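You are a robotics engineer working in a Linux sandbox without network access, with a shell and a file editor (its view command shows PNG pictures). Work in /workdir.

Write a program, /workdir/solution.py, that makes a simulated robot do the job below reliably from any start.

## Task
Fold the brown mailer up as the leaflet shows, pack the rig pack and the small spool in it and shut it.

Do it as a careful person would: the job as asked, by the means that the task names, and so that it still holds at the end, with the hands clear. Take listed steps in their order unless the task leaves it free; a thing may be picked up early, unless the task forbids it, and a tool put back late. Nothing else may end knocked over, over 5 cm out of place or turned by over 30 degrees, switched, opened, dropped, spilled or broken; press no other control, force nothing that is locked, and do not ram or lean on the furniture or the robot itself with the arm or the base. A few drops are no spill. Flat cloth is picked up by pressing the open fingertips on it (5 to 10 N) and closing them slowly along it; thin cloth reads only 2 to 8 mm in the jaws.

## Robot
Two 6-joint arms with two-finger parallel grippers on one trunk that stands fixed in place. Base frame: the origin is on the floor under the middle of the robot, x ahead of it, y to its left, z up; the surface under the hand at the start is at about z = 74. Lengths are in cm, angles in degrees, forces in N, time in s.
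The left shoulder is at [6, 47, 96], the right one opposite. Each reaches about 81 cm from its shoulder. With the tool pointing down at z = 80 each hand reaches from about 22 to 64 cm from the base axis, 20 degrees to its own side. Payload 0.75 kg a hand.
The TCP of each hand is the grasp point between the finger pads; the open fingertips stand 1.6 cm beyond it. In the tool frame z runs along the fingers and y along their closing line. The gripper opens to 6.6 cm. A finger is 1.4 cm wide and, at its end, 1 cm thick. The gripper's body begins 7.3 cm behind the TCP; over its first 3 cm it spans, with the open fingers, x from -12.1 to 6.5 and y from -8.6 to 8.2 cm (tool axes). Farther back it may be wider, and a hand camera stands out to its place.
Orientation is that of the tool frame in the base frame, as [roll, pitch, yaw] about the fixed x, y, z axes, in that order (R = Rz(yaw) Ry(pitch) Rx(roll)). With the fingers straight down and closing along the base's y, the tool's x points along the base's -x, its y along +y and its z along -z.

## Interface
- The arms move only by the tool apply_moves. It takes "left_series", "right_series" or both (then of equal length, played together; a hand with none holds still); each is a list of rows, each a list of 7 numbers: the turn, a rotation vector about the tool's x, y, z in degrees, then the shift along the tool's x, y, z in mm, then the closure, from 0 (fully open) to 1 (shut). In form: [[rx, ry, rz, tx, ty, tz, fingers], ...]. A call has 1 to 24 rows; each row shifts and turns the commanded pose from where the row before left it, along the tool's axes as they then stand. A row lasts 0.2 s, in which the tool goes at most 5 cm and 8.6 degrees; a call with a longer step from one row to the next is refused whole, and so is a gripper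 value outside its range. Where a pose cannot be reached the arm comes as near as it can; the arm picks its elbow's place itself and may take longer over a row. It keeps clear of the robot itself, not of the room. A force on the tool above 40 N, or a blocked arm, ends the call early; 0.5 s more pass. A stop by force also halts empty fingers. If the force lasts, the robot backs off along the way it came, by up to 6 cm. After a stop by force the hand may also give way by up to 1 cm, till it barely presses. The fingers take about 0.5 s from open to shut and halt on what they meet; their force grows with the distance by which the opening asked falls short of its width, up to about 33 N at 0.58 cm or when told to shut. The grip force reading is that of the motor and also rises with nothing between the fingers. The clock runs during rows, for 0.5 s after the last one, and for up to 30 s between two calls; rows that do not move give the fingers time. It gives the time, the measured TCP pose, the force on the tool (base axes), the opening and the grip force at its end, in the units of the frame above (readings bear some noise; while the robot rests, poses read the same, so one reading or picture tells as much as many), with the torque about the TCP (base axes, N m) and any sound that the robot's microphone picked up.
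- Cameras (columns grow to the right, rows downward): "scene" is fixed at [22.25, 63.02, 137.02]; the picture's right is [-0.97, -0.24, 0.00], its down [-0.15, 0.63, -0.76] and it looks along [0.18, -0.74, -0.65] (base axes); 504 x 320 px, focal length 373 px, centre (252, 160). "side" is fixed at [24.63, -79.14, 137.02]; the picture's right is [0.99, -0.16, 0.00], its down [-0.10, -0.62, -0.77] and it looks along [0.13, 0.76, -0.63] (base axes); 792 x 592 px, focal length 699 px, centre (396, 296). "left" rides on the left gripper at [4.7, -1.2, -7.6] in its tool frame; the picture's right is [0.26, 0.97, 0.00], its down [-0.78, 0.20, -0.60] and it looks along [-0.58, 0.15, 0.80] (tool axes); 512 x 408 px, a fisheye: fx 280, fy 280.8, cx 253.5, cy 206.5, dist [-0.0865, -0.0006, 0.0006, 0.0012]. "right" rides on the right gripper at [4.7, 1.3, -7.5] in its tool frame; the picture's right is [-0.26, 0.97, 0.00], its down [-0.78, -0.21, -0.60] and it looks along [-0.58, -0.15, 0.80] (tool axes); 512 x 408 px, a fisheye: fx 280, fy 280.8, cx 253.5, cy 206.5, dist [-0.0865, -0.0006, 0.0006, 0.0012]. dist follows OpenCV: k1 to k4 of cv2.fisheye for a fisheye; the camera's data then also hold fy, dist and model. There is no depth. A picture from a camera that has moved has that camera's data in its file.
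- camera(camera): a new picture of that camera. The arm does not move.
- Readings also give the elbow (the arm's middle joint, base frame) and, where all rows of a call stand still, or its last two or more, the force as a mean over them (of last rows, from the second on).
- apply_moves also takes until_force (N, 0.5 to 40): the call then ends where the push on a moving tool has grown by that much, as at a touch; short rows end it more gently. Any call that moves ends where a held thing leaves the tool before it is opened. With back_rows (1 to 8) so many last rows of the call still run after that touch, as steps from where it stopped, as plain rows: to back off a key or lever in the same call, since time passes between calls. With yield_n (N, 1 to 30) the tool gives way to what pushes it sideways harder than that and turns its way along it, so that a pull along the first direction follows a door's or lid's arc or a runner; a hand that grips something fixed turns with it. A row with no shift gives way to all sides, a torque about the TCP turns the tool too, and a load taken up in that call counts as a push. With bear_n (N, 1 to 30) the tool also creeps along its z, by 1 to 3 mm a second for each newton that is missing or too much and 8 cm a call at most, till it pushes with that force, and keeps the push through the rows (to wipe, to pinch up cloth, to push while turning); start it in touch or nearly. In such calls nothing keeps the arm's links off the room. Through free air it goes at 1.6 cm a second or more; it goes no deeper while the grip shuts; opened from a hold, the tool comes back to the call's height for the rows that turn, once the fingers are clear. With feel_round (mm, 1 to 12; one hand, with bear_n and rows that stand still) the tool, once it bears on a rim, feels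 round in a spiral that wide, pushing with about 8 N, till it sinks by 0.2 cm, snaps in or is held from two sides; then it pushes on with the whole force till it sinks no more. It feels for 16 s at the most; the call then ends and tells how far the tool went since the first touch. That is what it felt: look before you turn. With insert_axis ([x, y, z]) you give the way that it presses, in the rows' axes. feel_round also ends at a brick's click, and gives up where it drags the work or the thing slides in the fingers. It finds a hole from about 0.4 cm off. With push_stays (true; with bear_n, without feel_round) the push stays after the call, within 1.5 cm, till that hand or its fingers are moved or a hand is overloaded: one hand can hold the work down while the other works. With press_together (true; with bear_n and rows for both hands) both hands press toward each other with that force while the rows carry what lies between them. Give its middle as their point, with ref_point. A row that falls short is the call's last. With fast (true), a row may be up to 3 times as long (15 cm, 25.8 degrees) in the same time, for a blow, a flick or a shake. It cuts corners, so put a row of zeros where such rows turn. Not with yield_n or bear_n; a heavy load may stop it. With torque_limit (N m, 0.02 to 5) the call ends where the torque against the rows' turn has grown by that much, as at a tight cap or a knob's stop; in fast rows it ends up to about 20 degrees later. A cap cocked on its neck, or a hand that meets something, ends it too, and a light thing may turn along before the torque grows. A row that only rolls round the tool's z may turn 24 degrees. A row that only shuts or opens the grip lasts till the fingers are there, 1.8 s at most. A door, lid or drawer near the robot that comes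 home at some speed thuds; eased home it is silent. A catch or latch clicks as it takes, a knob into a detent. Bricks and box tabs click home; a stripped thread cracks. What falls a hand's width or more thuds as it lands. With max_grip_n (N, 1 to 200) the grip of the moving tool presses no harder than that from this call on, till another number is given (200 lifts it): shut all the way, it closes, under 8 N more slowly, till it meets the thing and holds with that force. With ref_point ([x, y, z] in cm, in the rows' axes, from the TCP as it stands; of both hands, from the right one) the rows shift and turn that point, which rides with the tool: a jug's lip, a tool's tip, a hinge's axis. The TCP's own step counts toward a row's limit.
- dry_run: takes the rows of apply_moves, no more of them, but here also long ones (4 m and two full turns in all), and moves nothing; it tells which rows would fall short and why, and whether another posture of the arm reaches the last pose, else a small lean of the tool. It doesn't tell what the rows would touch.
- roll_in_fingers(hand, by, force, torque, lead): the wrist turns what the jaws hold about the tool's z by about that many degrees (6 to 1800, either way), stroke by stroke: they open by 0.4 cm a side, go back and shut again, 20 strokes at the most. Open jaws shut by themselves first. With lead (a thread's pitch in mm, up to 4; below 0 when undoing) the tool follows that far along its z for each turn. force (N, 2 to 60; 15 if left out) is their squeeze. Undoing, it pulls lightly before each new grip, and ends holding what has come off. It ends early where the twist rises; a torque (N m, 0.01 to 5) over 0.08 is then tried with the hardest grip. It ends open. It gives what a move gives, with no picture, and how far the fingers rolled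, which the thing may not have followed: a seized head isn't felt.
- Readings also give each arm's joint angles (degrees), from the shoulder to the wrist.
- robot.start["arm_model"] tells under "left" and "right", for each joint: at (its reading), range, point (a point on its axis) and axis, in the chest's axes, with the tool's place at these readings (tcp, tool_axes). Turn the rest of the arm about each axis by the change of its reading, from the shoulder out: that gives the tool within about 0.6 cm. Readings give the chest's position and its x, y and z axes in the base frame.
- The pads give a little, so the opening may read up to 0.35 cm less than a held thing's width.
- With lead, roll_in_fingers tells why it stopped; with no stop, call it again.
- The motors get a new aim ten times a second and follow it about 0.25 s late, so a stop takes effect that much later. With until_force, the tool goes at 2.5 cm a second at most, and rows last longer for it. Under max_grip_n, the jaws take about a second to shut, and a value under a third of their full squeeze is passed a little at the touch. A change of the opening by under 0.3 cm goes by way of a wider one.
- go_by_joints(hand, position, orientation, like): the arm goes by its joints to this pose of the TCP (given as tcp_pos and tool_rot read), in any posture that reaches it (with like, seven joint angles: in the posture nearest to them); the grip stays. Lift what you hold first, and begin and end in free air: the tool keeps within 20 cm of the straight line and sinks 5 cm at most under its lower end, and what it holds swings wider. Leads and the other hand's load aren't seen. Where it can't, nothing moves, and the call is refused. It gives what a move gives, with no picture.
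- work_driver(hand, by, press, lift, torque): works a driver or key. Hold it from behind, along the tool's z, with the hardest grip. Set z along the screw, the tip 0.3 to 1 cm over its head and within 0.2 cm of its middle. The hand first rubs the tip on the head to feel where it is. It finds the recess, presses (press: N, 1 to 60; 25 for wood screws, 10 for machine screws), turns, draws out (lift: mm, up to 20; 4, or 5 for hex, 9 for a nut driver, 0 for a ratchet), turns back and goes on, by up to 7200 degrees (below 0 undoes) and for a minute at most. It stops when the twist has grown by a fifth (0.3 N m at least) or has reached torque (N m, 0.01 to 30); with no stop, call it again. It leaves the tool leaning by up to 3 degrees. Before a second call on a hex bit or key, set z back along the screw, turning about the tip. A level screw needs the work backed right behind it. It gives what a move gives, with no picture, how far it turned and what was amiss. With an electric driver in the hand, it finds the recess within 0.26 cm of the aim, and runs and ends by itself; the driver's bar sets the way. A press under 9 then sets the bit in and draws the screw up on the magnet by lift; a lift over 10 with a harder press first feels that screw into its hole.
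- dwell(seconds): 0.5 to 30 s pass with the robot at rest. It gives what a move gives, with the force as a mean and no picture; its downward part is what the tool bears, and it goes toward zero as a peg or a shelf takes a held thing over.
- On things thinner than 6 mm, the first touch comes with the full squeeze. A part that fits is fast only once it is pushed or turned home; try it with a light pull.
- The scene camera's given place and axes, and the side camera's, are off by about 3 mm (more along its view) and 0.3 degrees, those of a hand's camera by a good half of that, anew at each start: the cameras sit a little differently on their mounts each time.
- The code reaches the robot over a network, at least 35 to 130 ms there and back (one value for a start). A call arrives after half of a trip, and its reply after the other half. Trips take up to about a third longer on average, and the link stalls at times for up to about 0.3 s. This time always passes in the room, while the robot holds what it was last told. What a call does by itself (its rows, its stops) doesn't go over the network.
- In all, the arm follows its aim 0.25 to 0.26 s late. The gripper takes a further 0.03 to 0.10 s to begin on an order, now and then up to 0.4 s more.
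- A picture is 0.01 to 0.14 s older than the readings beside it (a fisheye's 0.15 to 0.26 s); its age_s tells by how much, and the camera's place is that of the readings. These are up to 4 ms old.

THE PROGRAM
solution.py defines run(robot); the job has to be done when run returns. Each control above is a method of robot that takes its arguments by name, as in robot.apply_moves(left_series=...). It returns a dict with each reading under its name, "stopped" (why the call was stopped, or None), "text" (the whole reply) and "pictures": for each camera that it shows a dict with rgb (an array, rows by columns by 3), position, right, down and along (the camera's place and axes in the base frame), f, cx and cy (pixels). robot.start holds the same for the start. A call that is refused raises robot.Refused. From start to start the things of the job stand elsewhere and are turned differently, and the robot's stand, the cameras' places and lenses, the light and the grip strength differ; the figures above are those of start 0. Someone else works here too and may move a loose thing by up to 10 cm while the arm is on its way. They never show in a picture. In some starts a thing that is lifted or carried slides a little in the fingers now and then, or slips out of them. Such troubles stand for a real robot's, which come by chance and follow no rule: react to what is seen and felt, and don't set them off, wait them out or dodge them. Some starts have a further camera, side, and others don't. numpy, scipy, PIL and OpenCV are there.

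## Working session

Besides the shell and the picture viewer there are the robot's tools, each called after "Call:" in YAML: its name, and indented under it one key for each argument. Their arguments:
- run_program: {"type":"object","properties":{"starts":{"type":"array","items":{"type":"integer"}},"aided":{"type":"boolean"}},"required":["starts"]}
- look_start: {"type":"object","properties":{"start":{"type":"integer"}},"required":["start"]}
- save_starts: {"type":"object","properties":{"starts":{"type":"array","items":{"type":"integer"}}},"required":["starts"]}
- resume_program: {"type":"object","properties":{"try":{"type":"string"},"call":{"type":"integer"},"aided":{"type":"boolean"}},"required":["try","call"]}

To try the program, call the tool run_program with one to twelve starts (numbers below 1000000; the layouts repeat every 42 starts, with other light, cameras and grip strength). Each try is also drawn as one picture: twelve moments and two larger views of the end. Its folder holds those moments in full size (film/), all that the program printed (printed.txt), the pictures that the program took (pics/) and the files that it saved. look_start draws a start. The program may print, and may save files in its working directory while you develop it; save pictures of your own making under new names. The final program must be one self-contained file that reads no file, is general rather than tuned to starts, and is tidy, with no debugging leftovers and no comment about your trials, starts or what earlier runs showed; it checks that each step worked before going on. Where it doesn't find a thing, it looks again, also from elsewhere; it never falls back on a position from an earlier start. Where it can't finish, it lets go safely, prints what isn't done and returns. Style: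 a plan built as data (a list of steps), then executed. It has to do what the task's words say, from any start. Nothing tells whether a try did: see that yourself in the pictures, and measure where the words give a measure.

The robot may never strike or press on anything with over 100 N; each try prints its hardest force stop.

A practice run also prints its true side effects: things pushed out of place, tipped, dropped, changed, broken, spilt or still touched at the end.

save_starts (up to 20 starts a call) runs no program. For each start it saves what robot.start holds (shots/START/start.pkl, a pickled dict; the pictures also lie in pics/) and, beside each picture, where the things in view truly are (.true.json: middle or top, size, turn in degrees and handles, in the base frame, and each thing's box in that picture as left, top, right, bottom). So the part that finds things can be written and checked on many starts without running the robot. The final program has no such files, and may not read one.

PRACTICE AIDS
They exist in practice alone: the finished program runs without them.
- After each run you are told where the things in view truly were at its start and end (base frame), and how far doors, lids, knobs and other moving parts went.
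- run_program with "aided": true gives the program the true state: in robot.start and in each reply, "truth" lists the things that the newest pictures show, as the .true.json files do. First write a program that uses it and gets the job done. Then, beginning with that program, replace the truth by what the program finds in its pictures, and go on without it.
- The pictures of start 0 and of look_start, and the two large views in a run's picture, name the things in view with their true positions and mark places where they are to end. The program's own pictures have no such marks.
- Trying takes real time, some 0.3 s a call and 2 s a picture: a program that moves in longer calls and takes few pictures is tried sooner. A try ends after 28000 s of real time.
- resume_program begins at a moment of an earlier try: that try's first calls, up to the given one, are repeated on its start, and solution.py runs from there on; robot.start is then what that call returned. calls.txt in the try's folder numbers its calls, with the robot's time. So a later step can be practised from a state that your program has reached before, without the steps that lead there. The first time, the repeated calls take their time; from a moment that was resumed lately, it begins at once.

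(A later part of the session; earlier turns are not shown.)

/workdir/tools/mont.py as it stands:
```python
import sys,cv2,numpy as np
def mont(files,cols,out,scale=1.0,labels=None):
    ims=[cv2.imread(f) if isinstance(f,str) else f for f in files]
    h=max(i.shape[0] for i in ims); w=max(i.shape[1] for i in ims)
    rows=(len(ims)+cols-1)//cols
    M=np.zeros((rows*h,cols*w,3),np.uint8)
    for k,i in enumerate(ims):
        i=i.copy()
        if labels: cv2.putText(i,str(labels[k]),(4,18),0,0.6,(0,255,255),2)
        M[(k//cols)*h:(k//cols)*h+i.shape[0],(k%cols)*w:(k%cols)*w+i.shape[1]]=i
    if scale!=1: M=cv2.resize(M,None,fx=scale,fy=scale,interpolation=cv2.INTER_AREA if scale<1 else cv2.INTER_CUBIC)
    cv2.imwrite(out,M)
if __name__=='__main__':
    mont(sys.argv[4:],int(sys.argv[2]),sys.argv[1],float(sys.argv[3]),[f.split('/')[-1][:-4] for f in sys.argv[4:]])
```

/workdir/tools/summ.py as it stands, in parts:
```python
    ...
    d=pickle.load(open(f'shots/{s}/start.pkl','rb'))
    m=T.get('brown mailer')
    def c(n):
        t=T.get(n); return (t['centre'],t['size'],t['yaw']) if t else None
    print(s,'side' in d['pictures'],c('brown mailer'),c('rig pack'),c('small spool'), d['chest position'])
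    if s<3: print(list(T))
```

View /workdir/runs/004_start0/film.png

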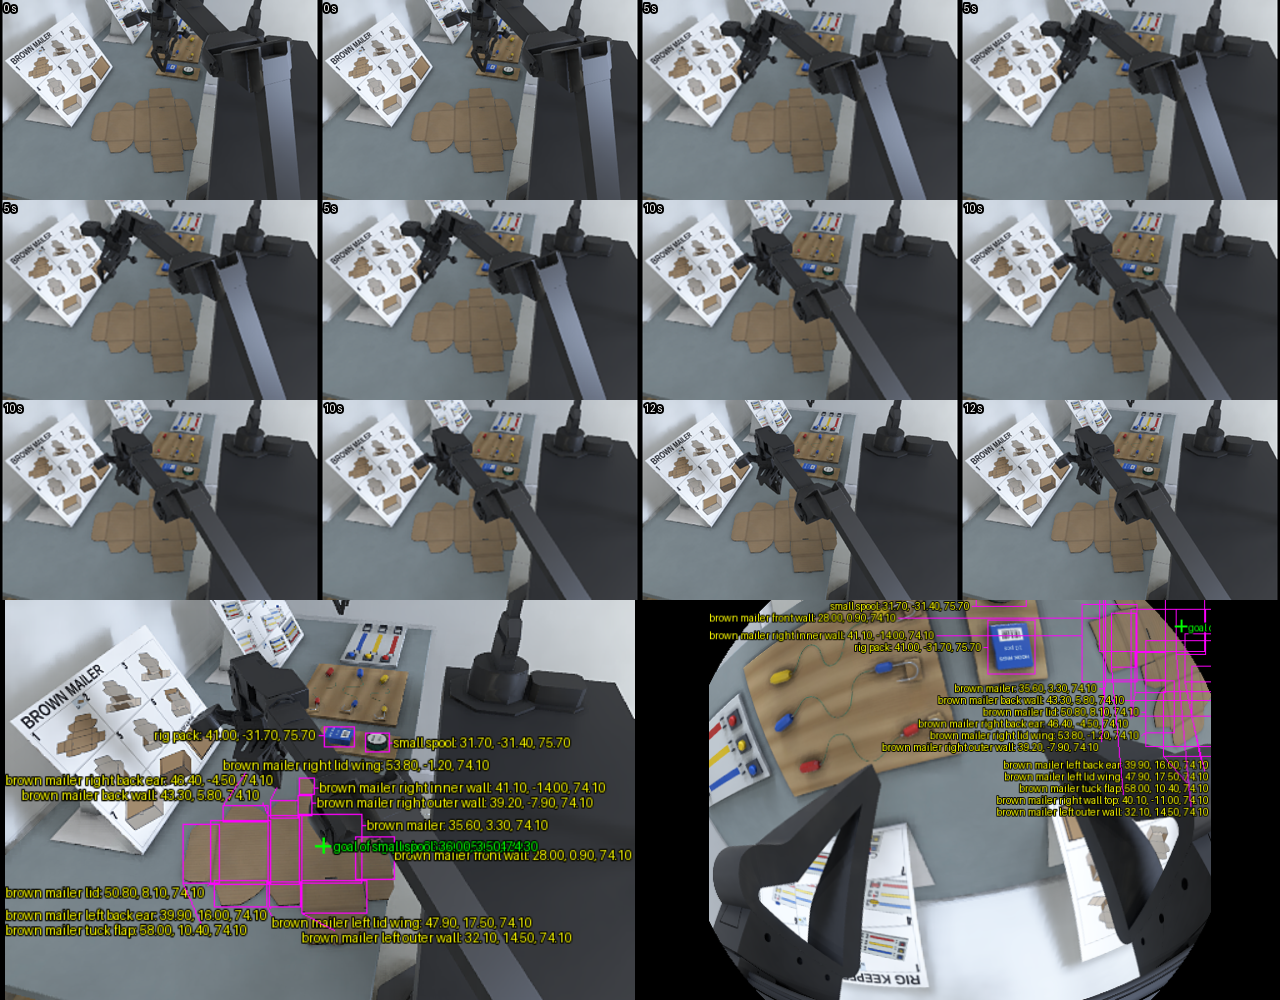

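```bash
cd /workdir; python3 tools/mont.py view/a.png 3 1.2 runs/004_start0/pics/0{05,09,12,15,19}_left.png; python3 - <<'E'
import cv2
a=cv2.imread('/workdir/runs/004_start0/pics/022_side.png')
cv2.imwrite('/workdir/view/b.png',cv2.resize(a,None,fx=2,fy=2,interpolation=cv2.INTER_CUBIC))
E
```

```text
(no output)
```

View /workdir/view/a.png

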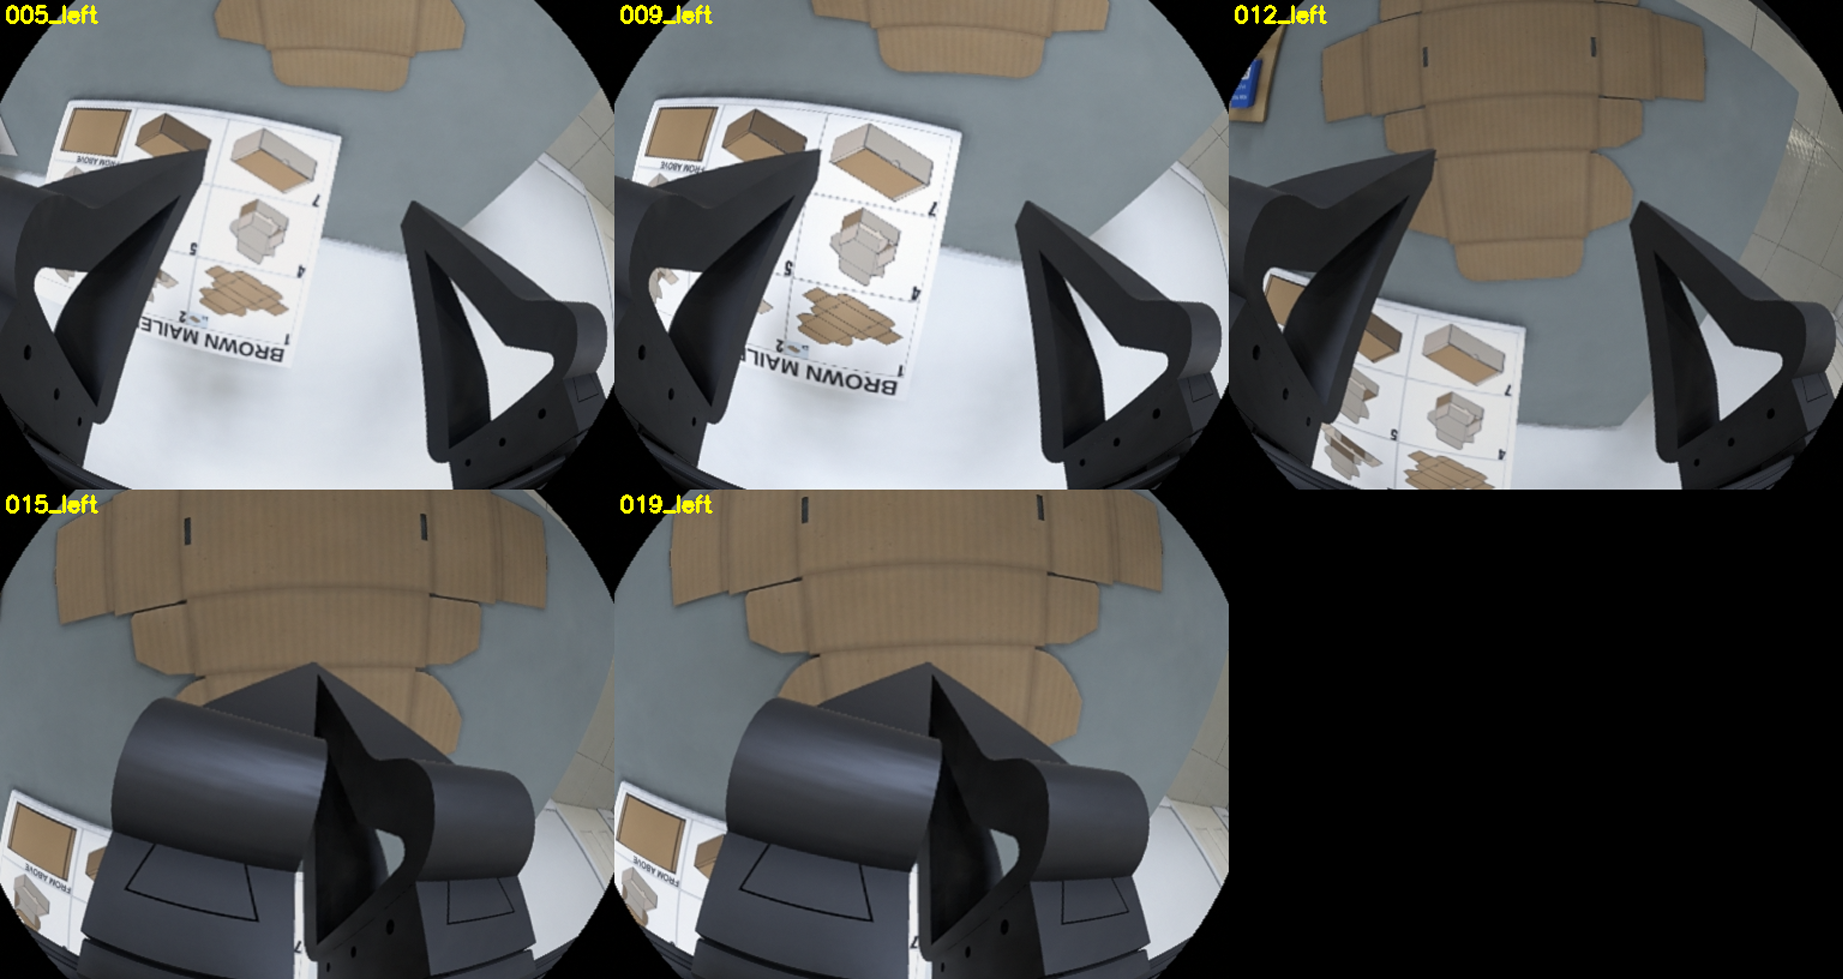

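View /workdir/view/b.png

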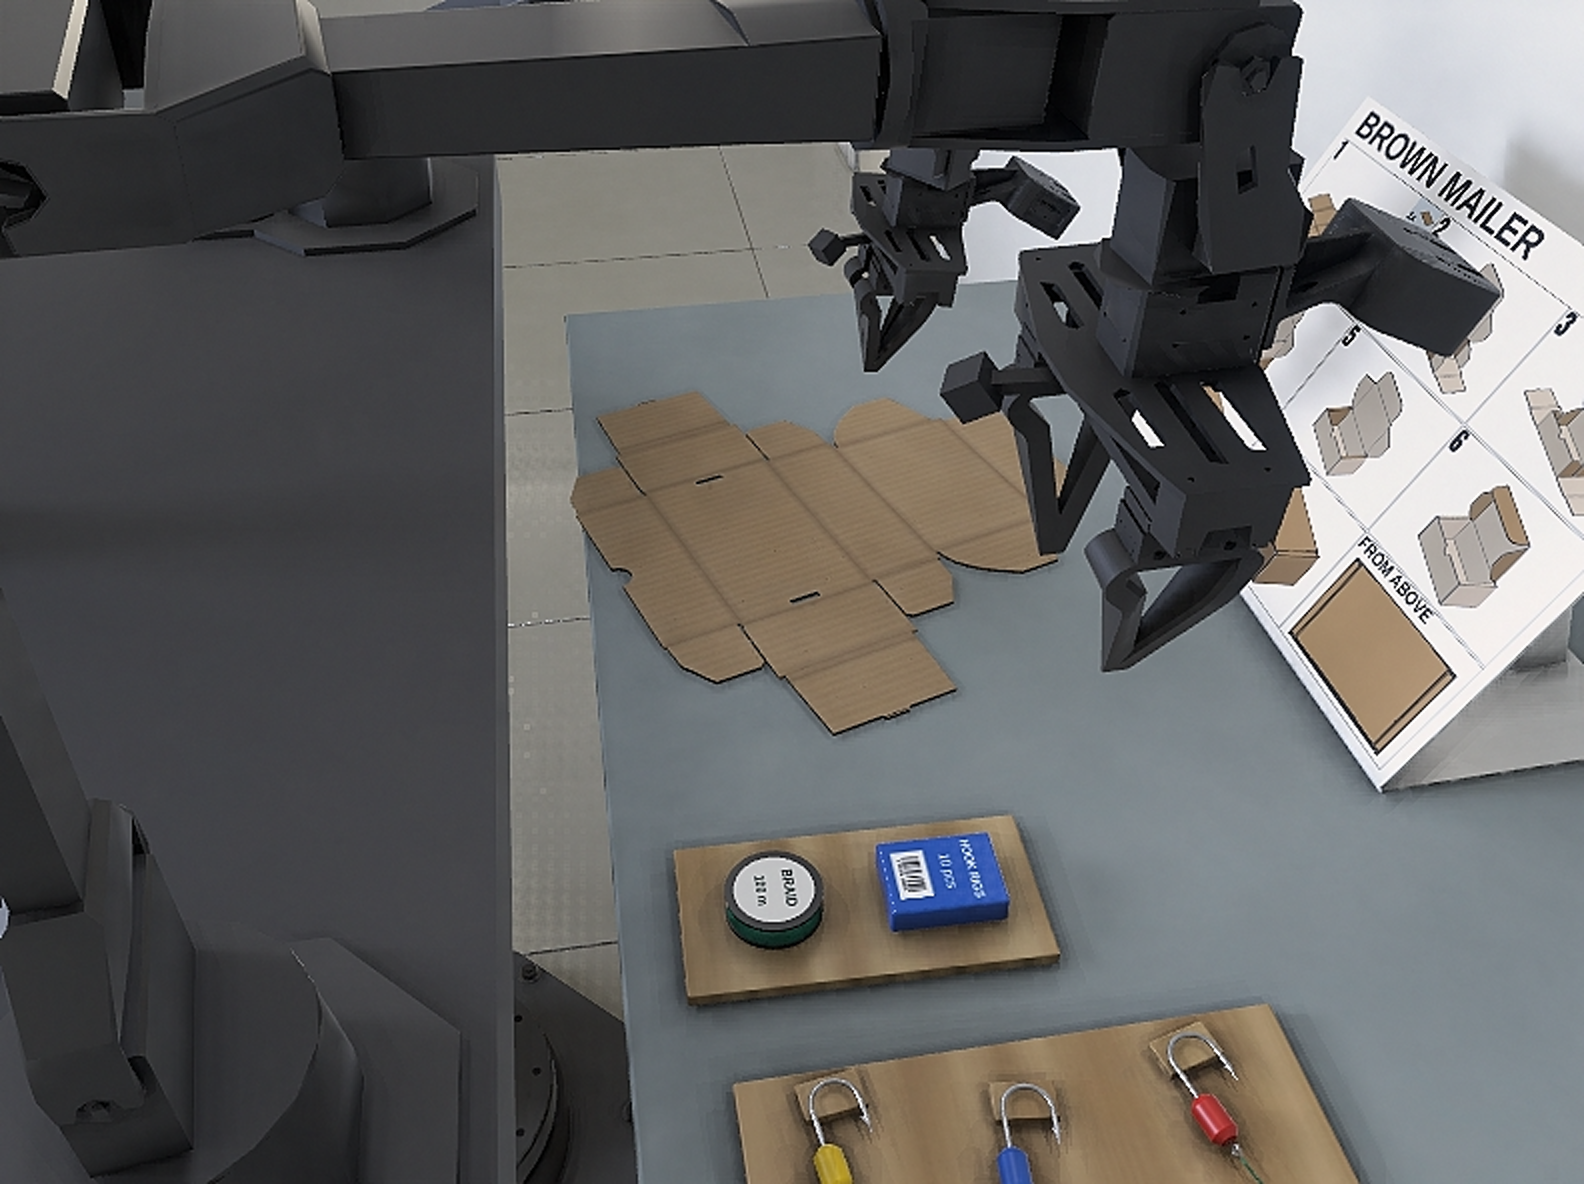

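```bash
cd /workdir; cat > tools/common.py <<'E'
import json,glob,pickle,numpy as np,cv2
def load(s):
    d=pickle.load(open(f'/workdir/shots/{s}/start.pkl','rb'))
    T={}
    for f in glob.glob(f'/workdir/shots/{s}/pics/*.true.json'):
        for t in json.load(open(f))['things']: T[t['name']]=t
    return d,T
def project(c,P):
    R=np.array([c['right'],c['down'],c['along']]); q=(np.asarray(P)-np.array(c['position']))@R.T
    if c.get('model')=='fisheye':
        r=np.hypot(q[...,0],q[...,1])+1e-9; th=np.arctan2(r,q[...,2]); k=c['dist']; t2=th*th
        d=th*(1+t2*(k[0]+t2*(k[1]+t2*(k[2]+t2*k[3]))))/r
        return np.stack([c['cx']+c['f']*d*q[...,0],c['cy']+c['fy']*d*q[...,1]],-1)
    return np.stack([c['cx']+c['f']*q[...,0]/q[...,2],c['cy']+c['f']*q[...,1]/q[...,2]],-1)
def loadpic(path):
    c=json.load(open(path[:-4]+'.json')); c['rgb']=cv2.imread(path)[...,::-1].copy()
    for k in ('position','right','down','along'): c[k]=np.array(c[k])
    return c
E
python3 - <<'E'
import sys; sys.path.insert(0,'/workdir/tools')
from common import *
res=0.04
X,Y=np.meshgrid(np.arange(-23,23,res),np.arange(28,-13,-res))
ims=[]
for s in [2,4,9,11,14,19,20,25,28,29,31,38,39,1,18,22,24]:
    d,T=load(s); m=T['brown mailer']; a=np.radians(m['yaw']); c=m['centre']
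    P=np.stack([c[0]+np.cos(a)*X-np.sin(a)*Y,c[1]+np.sin(a)*X+np.cos(a)*Y,X*0+74.3],-1)
    cam=d['pictures']['side']; uv=(project(cam,P)-0.5).astype(np.float32)
    im=cv2.remap(cam['rgb'],uv[...,0],uv[...,1],cv2.INTER_CUBIC).astype(np.float32)
    ims.append(im)
def feat(im): 
    f=(im[...,0]-im[...,2])/(im.sum(-1)+1); return cv2.GaussianBlur(f,(0,0),2)
mean=np.mean(ims,0)
for it in range(2):
    out=[];W=[]
    for im in ims:
        w=np.eye(2,3,dtype=np.float32)
        _,w=cv2.findTransformECC(feat(mean),feat(im),w,cv2.MOTION_AFFINE,(3,60,1e-5),None,5)
        o=cv2.warpAffine(im,w,im.shape[1::-1],flags=cv2.INTER_CUBIC|cv2.WARP_INVERSE_MAP); o*= (np.array([150,115,80])/o[600:800,450:700].mean((0,1)))
        out.append(o);W.append(w)
    mean=np.median(out,0).astype(np.float32)
print(np.mean(W,0))
np.save('/workdir/view/mean.npy',mean)
v=np.clip((mean-40)*1.6,0,255).astype(np.uint8)[...,::-1].copy()
v=cv2.resize(v,None,fx=1.5,fy=1.5,interpolation=cv2.INTER_CUBIC)
k=1.5/res
for x in range(-22,23,2):
    u=int((x+23)*k); cv2.line(v,(u,0),(u,12),(0,255,255),1); cv2.putText(v,str(x),(u-8,26),0,0.45,(0,255,255),1)
for y in range(-12,28,2):
    w=int((28-y)*k); cv2.line(v,(0,w),(12,w),(0,255,255),1); cv2.putText(v,str(y),(14,w+4),0,0.45,(0,255,255),1)
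    for x in range(-22,23,2): cv2.circle(v,(int((x+23)*k),w),1,(0,255,255),-1)
cv2.imwrite('/workdir/view/a.png',v)
E
```

```text
[[ 9.9887049e-01  3.9208787e-03 -2.0909114e+00]
 [ 1.3370925e-03  9.9825096e-01 -6.2948398e-02]]
```

View /workdir/view/a.png

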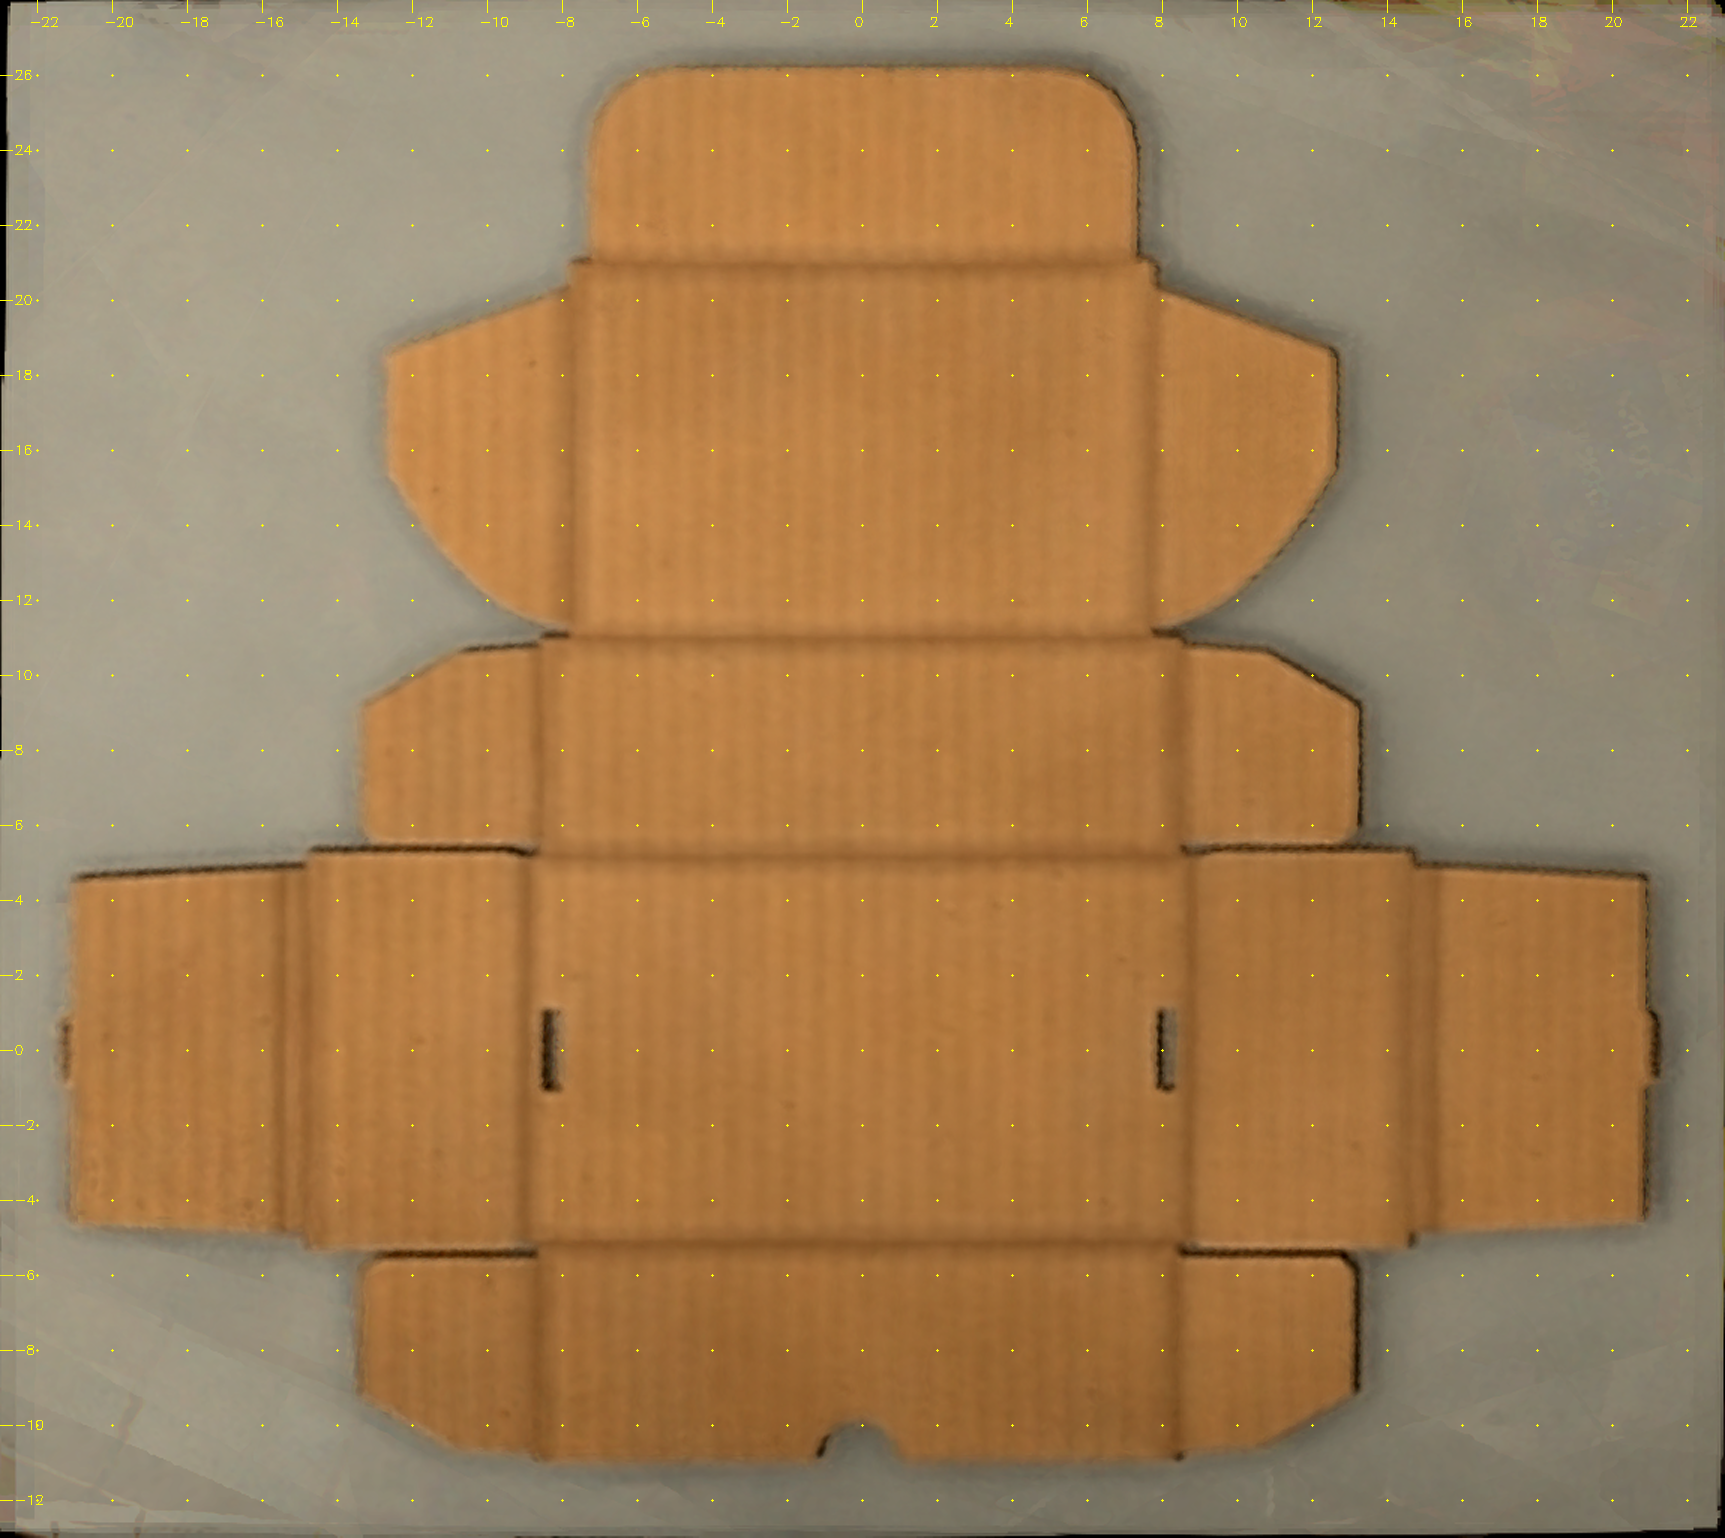

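```bash
cd /workdir
python3 - <<'E'
import sys; sys.path.insert(0,'/workdir/tools')
from common import *
from mont import mont
res=0.4
Yb,Xb=np.meshgrid(np.arange(65,-55,-res),np.arange(90,5,-res))
P=np.stack([Xb,Yb,Xb*0+74.1],-1)
out=[]
for s in range(42):
    d,T=load(s); ims=[]
    for n in ('side','scene'):
        cam=d['pictures'][n]; uv=(project(cam,P)-0.5).astype(np.float32)
        im=cv2.remap(cam['rgb'],uv[...,0],uv[...,1],cv2.INTER_LINEAR).astype(np.float32)
        im*=110/np.percentile(im[im.sum(-1)>0],70); ims.append(im)
    a,b=ims
    im=np.where((a.sum(-1,keepdims=True)>190)|(a.sum(-1,keepdims=True)>b.sum(-1,keepdims=True)),a,b)
    im=np.clip(im*1.2,0,255).astype(np.uint8)[...,::-1].copy()
    px=lambda x,y:(int((65-y)/res),int((90-x)/res))
    cv2.circle(im,px(6,-47),int(70/res),(0,255,0),1); cv2.circle(im,px(6,47),int(70/res),(255,255,0),1)
    cv2.line(im,px(20,65),px(20,-55),(0,0,255),1); cv2.line(im,px(5,0),px(90,0),(0,0,255),1)
    out.append(im)
mont(out,6,'/workdir/view/a.png',1,list(range(42)))
E
```

```text
(no output)
```

View /workdir/view/a.png

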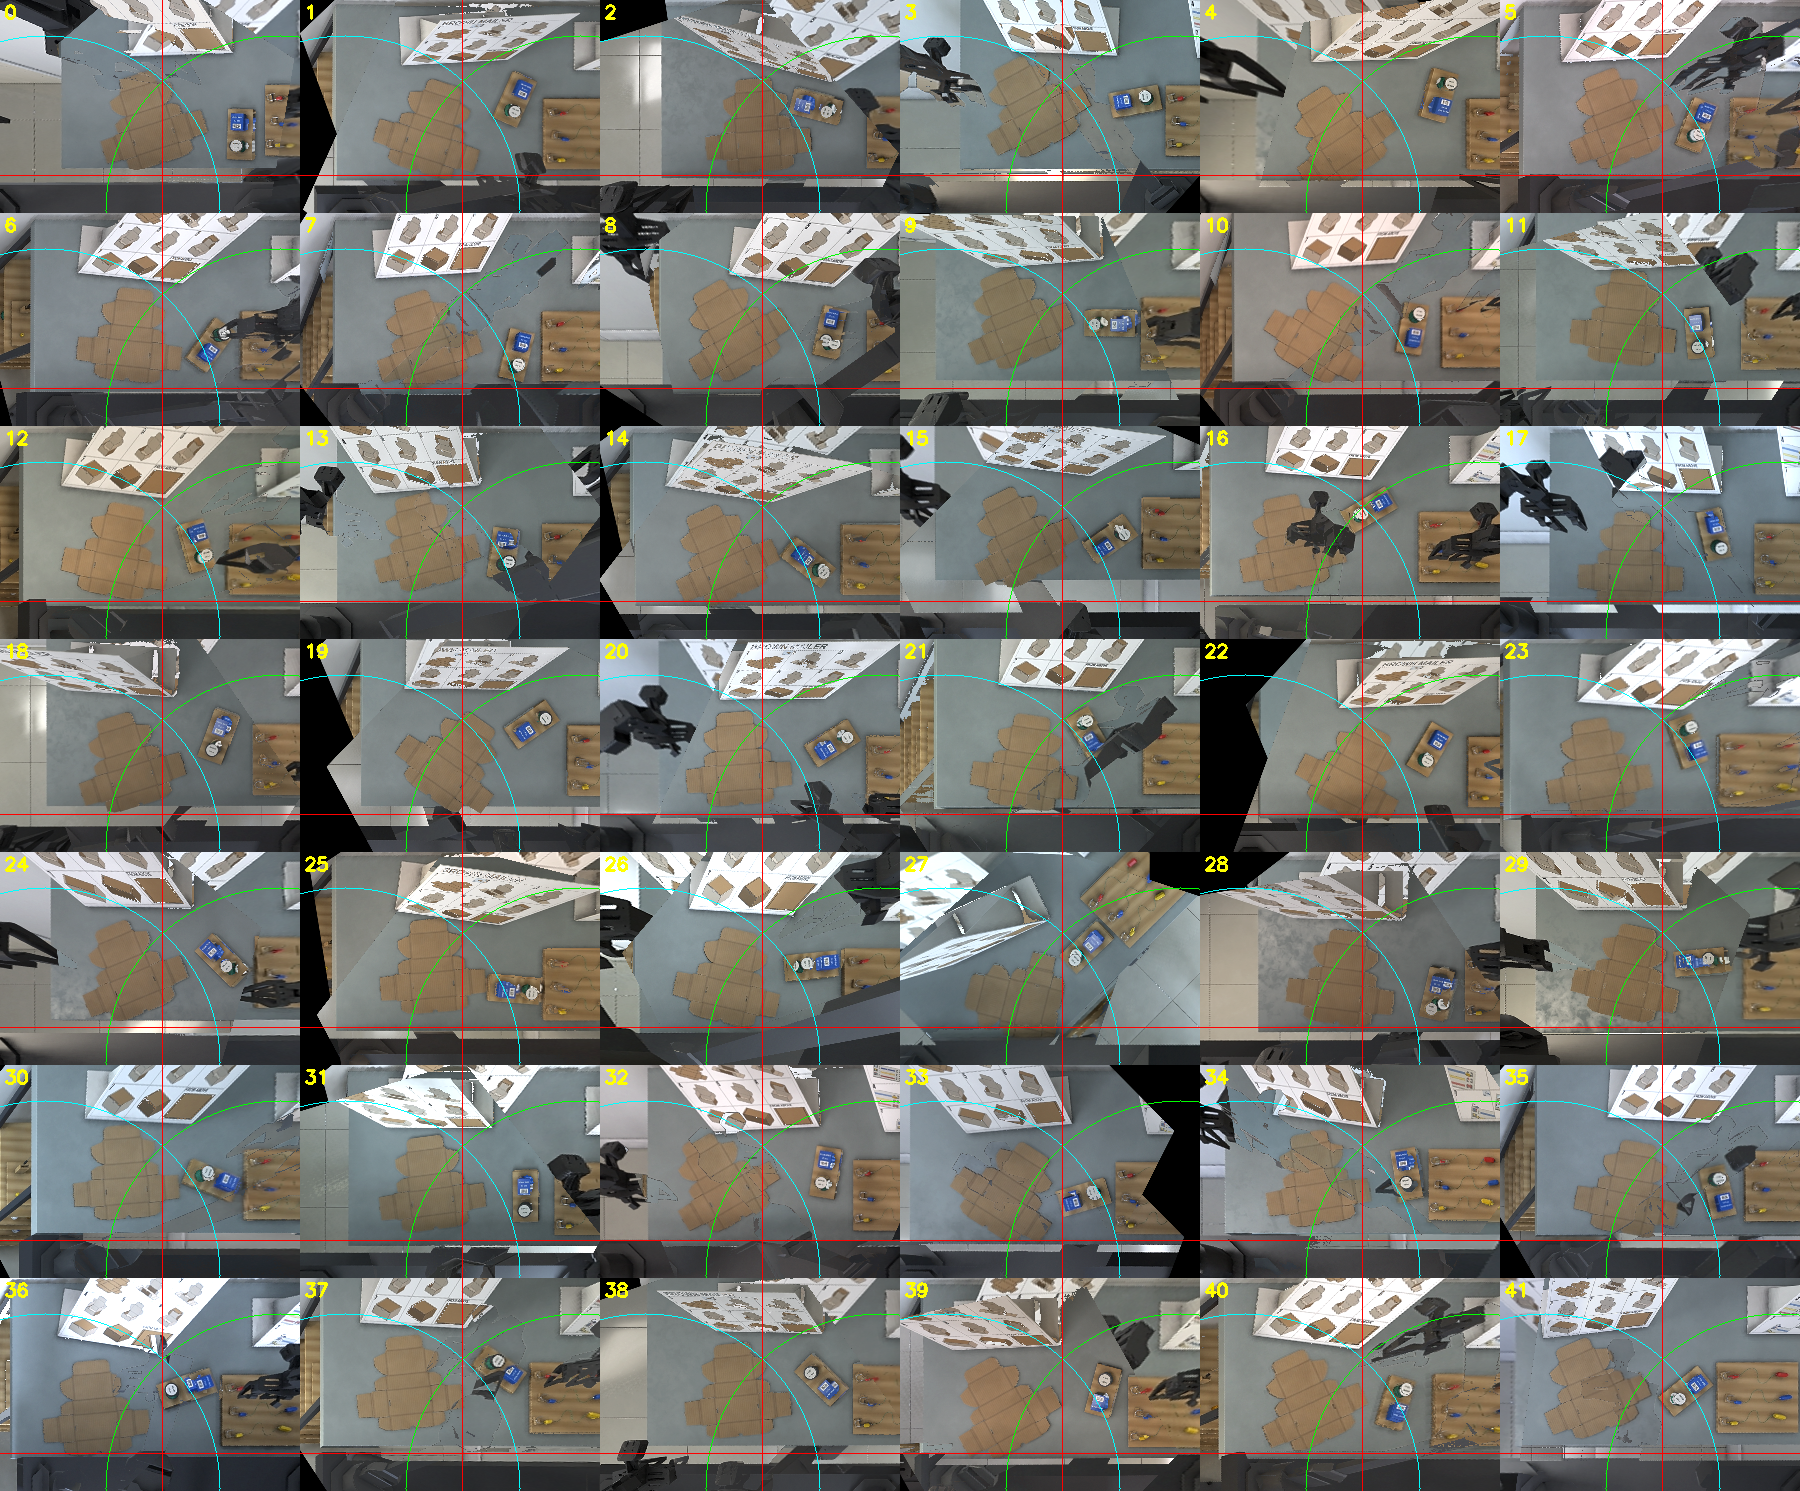

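```bash
cd /workdir
cat > dev.py <<'E'
import numpy as np, json, time, pickle
from scipy.spatial.transform import Rotation as Rot
np.set_printoptions(precision=2,suppress=True,linewidth=160)
SH={'left':np.array([6,47,96.]),'right':np.array([6,-47,96.])}
def unit(v): v=np.asarray(v,float); return v/np.linalg.norm(v)
def rot(axis,deg): return Rot.from_rotvec(unit(axis)*np.radians(deg)).as_matrix()
def frame(z,y):
    z=unit(z); y=np.asarray(y,float); y=unit(y-z*(y@z)); return np.column_stack([np.cross(y,z),y,z])
def pose(r,h): return np.array(r[h+'_tcp_pos']), Rot.from_euler('xyz',r[h+'_tool_rot'],degrees=True).as_matrix()
def rv(R): return np.degrees(Rot.from_matrix(R).as_rotvec())
DOWN=np.diag([-1.,1,-1])
class Dev:
    def __init__(s,robot):
        s.robot=robot; s.r=robot.start; s.log=[]
        s.cmd={h:pose(s.r,h) for h in SH} if 'left_tcp_pos' in s.r else {}
        s.g={h:0. for h in SH}
    def rows(s,h,path):
        p,R=s.cmd[h]; out=[]
        for p1,R1,g in path:
            out.append([float(v) for v in (*rv(R.T@R1),*(R.T@(p1-p)*10),g)]); p,R=p1,R1
        return out
    def line(s,h,p1,R1=None,g=None,step=3.,ang=7.,start=None):
        p,R=start or s.cmd[h]; p1=np.asarray(p1,float); R1=R if R1 is None else R1; g=s.g[h] if g is None else g
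        w=rv(R.T@R1); n=int(max(1,np.ceil(np.linalg.norm(p1-p)/step),np.ceil(np.linalg.norm(w)/ang)))
        return [(p+(p1-p)*i/n,R@Rot.from_rotvec(np.radians(w)*i/n).as_matrix(),g) for i in range(1,n+1)]
    def play(s,paths,**kw):
        n=max(len(p) for p in paths.values())
        paths={h:p+[p[-1]]*(n-len(p)) for h,p in paths.items()}
        for i in range(0,n,24):
            a={h+'_series':s.rows(h,p[i:i+24]) for h,p in paths.items()}
            s.r=s.robot.apply_moves(**a,**kw)
            for h,p in paths.items():
                q=p[i:i+24][-1]; s.cmd[h]=q[:2]; s.g[h]=q[2]
            s.log.append(({k:v for k,v in s.r.items() if k not in('pictures','text')},dict(s.cmd)))
            if s.r['stopped']: print('STOPPED',s.r['stopped']); break
        return s.r
    def go(s,h,p,R=None,g=None,step=3.,ang=7.,**kw):
        return s.play({h:s.line(h,p,R,g,step,ang)},**kw)
    def show(s,h,tag=''):
        p,R=pose(s.r,h); c,Rc=s.cmd[h]
        print(tag,h[0],'t',s.r['time'],'cmd',c,'err',p-c,rv(R@Rc.T).round(1),'F',s.r[h+'_ft_force'],'w',s.r[h+'_grip_width'])
    def pic(s,cam,name=None):
        c=s.robot.camera(camera=cam); s.truth=c.get('truth'); p=c['pictures'][cam]
        if name:
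            pickle.dump((p,{k:v for k,v in s.r.items() if k not in('pictures','text')},s.truth),open(name+'.pkl','wb'))
        return p
    def angles(s,tag=''):
        T=s.r.get('truth') or []
        print(tag,{t['name'][13:]:t['now'] for t in T if 'now' in t and abs(t['now'])>0.5},[(t['centre'],t['yaw'],t['tilt']) for t in T if t['name']=='brown mailer'])
E
cat > solution.py <<'E'
import sys; sys.path.insert(0,'/workdir')
from dev import *
def run(robot):
    d=Dev(robot)
    k=0
    for h,sg in (('left',1),('right',-1)):
        R=frame([0,-sg*np.sin(.5),-np.cos(.5)],[0,1,0])
        p=np.array([33,sg*12,84.])
        d.go(h,p,R,1); d.show(h,'go')
        d.go(h,p); d.show(h,'zero')
        d.go(h,p); d.show(h,'zero')
        for ax in range(3):
            for st in (.3,.3,.3,-.3,-.3,-.3,-.3,-.3,2,-1.4):
                p=p+np.eye(3)[ax]*st; d.go(h,p); d.show(h,'xyz'[ax]+str(st))
        d.go(h,p,g=0)
        for tilt,yaw,z in ((0,0,88),(30,0,88),(30,0,82),(50,0,84),(30,-45,86),(30,45,86),(30,90,86),(30,0,88),(30,-sg*90,88),(30,-sg*135,88),(30,0,88)):
            Rn=frame([0,-sg*np.sin(np.radians(tilt)),-np.cos(np.radians(tilt))],[0,1,0])@rot([0,0,1],yaw)
            d.go(h,[31,sg*(8 if sg>0 else 2),z],Rn); d.show(h,f'pose {tilt} {yaw}'); print(d.r[h+'_joint angles']); d.pic(h,f'p{k:02d}'); k+=1
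        d.go(h,[35,sg*35,100],DOWN)
    print('.'*1500)
E
```

```text
(no output)
```

Call:
run_program:
  starts: [0]
  aided: true

```text
start 0: the program ran to its end; ended at 125 s after 114 calls; force stops 0; side effects: none; picture: runs/005_start0/film.png
truly, at the start (base frame, cm): brown mailer middle [35.6, 3.3, 74.1], turned -72.0 degrees; rig pack middle [41.0, -31.7, 75.7], turned -92.0 degrees; brown mailer inside top [36.0, 3.5, 74.3], turned -72.0 degrees; small spool middle [31.7, -31.4, 75.7], turned -92.0 degrees; brown mailer back wall middle [43.3, 5.8, 74.1], turned to -0.0 degrees (shut 90.0, open 0.0); brown mailer front wall middle [28.0, 0.9, 74.1], turned to 0.0 degrees (shut 90.0, open 0.0); brown mailer left outer wall middle [32.1, 14.5, 74.1], turned to -0.0 degrees (shut 90.0, open 0.0); blue beaded hook middle [41.2, -47.6, 75.6], turned -96.0 degrees; brown mailer left back ear middle [39.9, 16.0, 74.1], turned to 0.0 degrees (shut 90.0, open 0.0); brown mailer left front ear middle [24.8, 11.2, 74.1], turned to -0.0 degrees (shut 90.0, open 0.0); red beaded hook middle [50.9, -46.2, 75.6], turned -76.0 degrees; brown mailer left wall top middle [31.1, 17.6, 74.1], turned to -0.0 degrees (shut 90.0, open 0.0); yellow beaded hook middle [32.7, -45.8, 75.6], turned -82.0 degrees; brown mailer right outer wall middle [39.2, -7.9, 74.1], turned to -0.0 degrees (shut 90.0, open 0.0); order board middle [36.5, -31.6, 74.4], turned -92.0 degrees; brown mailer right back ear middle [46.4, -4.5, 74.1], turned to 0.0 degrees (shut 90.0, open 0.0)
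truly, at the end (base frame, cm): brown mailer middle [35.6, 3.3, 74.1], turned -72.0 degrees; rig pack middle [41.0, -31.7, 75.7], turned -92.0 degrees; brown mailer inside top [36.0, 3.5, 74.3], turned -72.0 degrees; small spool middle [31.7, -31.4, 75.7], turned -92.0 degrees; order board middle [36.5, -31.6, 74.4], turned -92.0 degrees; yellow beaded hook middle [32.7, -45.8, 75.6], turned -82.0 degrees; blue beaded hook middle [41.2, -47.6, 75.6], turned -96.0 degrees; brown mailer left inner wall middle [30.1, 20.6, 74.1], turned to -0.0 degrees (shut 90.0, open 0.0); red beaded hook middle [50.9, -46.2, 75.6], turned -76.0 degrees; brown mailer left wall top middle [31.1, 17.6, 74.1], turned to -0.0 degrees (shut 90.0, open 0.0); brown mailer left back ear middle [39.9, 16.0, 74.1], turned to 0.0 degrees (shut 90.0, open 0.0); yellow rig braid middle [34.0, -56.3, 75.0]; brown mailer right inner wall middle [41.1, -14.0, 74.1], turned to -0.0 degrees (shut 90.0, open 0.0); brown mailer left outer wall middle [32.1, 14.5, 74.1], turned to -0.0 degrees (shut 90.0, open 0.0); brown mailer left lid wing middle [47.9, 17.5, 74.1], turned to 0.0 degrees (shut 90.0, open 0.0); blue rig braid middle [42.0, -57.8, 75.0]
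truly, parts that move: brown mailer back wall turns from 90 (shut) to 0 (open) degrees: -0 at the start, -0 to -0 on the way, -0 at the end; brown mailer front wall turns from 90 (shut) to 0 (open) degrees: 0 at the start, 0 to 0 on the way, 0 at the end; brown mailer left outer wall turns from 90 (shut) to 0 (open) degrees: -0 at the start, -0 to -0 on the way, -0 at the end; brown mailer left back ear turns from 90 (shut) to 0 (open) degrees: 0 at the start, 0 to 0 on the way, 0 at the end; brown mailer left front ear turns from 90 (shut) to 0 (open) degrees: -0 at the start, -0 to -0 on the way, -0 at the end; brown mailer left wall top turns from 90 (shut) to 0 (open) degrees: -0 at the start, -0 to -0 on the way, -0 at the end; brown mailer right outer wall turns from 90 (shut) to 0 (open) degrees: -0 at the start, -0 to -0 on the way, -0 at the end; brown mailer right back ear turns from 90 (shut) to 0 (open) degrees: 0 at the start, 0 to 0 on the way, 0 at the end
0.09 -0.59 -1.78] [-2.   0.5 -0.3] F [0.4, -0.9, -1.7] w 6.59
[54.3, 27.6, 0.0, 99.3, 30.1, 33.8, -12.7]
pose 30 45 r t 105.1 cmd [31. -2. 86.] err [ 0.03 -0.49 -1.64] [-2.1  0.1  0.6] F [1.5, 1.2, -1.6] w 6.59
[54.4, 27.5, 0.0, 99.1, 29.9, 34.0, 76.7]
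pose 30 90 r t 107.5 cmd [31. -2. 86.] err [ 0.07 -0.45 -1.59] [-1.9  0.1  0.3] F [0.4, 2.1, -1.1] w 6.59
[54.4, 27.4, 0.0, 99.1, 29.9, 33.8, 121.9]
pose 30 0 r t 110.9 cmd [31. -2. 88.] err [ 0.06 -0.46 -1.89] [-2.2  0.6 -0.3] F [0.0, -0.2, -1.6] w 6.59
[54.4, 25.7, 0.0, 98.0, 27.7, 36.6, 35.2]
pose 30 90 r t 114.3 cmd [31. -2. 88.] err [ 0.03 -0.37 -1.58] [-2.1  0.2  0.3] F [-0.5, -0.5, -2.5] w 6.59
[54.5, 25.4, 0.0, 97.9, 27.5, 36.7, 124.9]
pose 30 135 r t 116.6 cmd [31. -2. 88.] err [ 0.07 -0.25 -1.46] [-1.7 -0.   0.4] F [1.9, 2.3, -1.4] w 6.59
[54.6, 25.4, 0.0, 97.9, 27.8, 36.5, 169.5]
pose 30 0 r t 121.4 cmd [31. -2. 88.] err [ 0.07 -0.34 -1.42] [-1.9  0.3 -0.3] F [0.5, -0.3, -0.4] w 6.59
[54.5, 25.2, 0.0, 97.9, 27.5, 36.7, 35.5]
............................................................................................................................................................................................................................................................................................................................................................................................................................................................................................................................................................................................................................................................................................................................................................................................................................................................................................................................................................................................................................................................................................................................................................................................................................................................................................................................................................................................................................................................................................................................................................
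```

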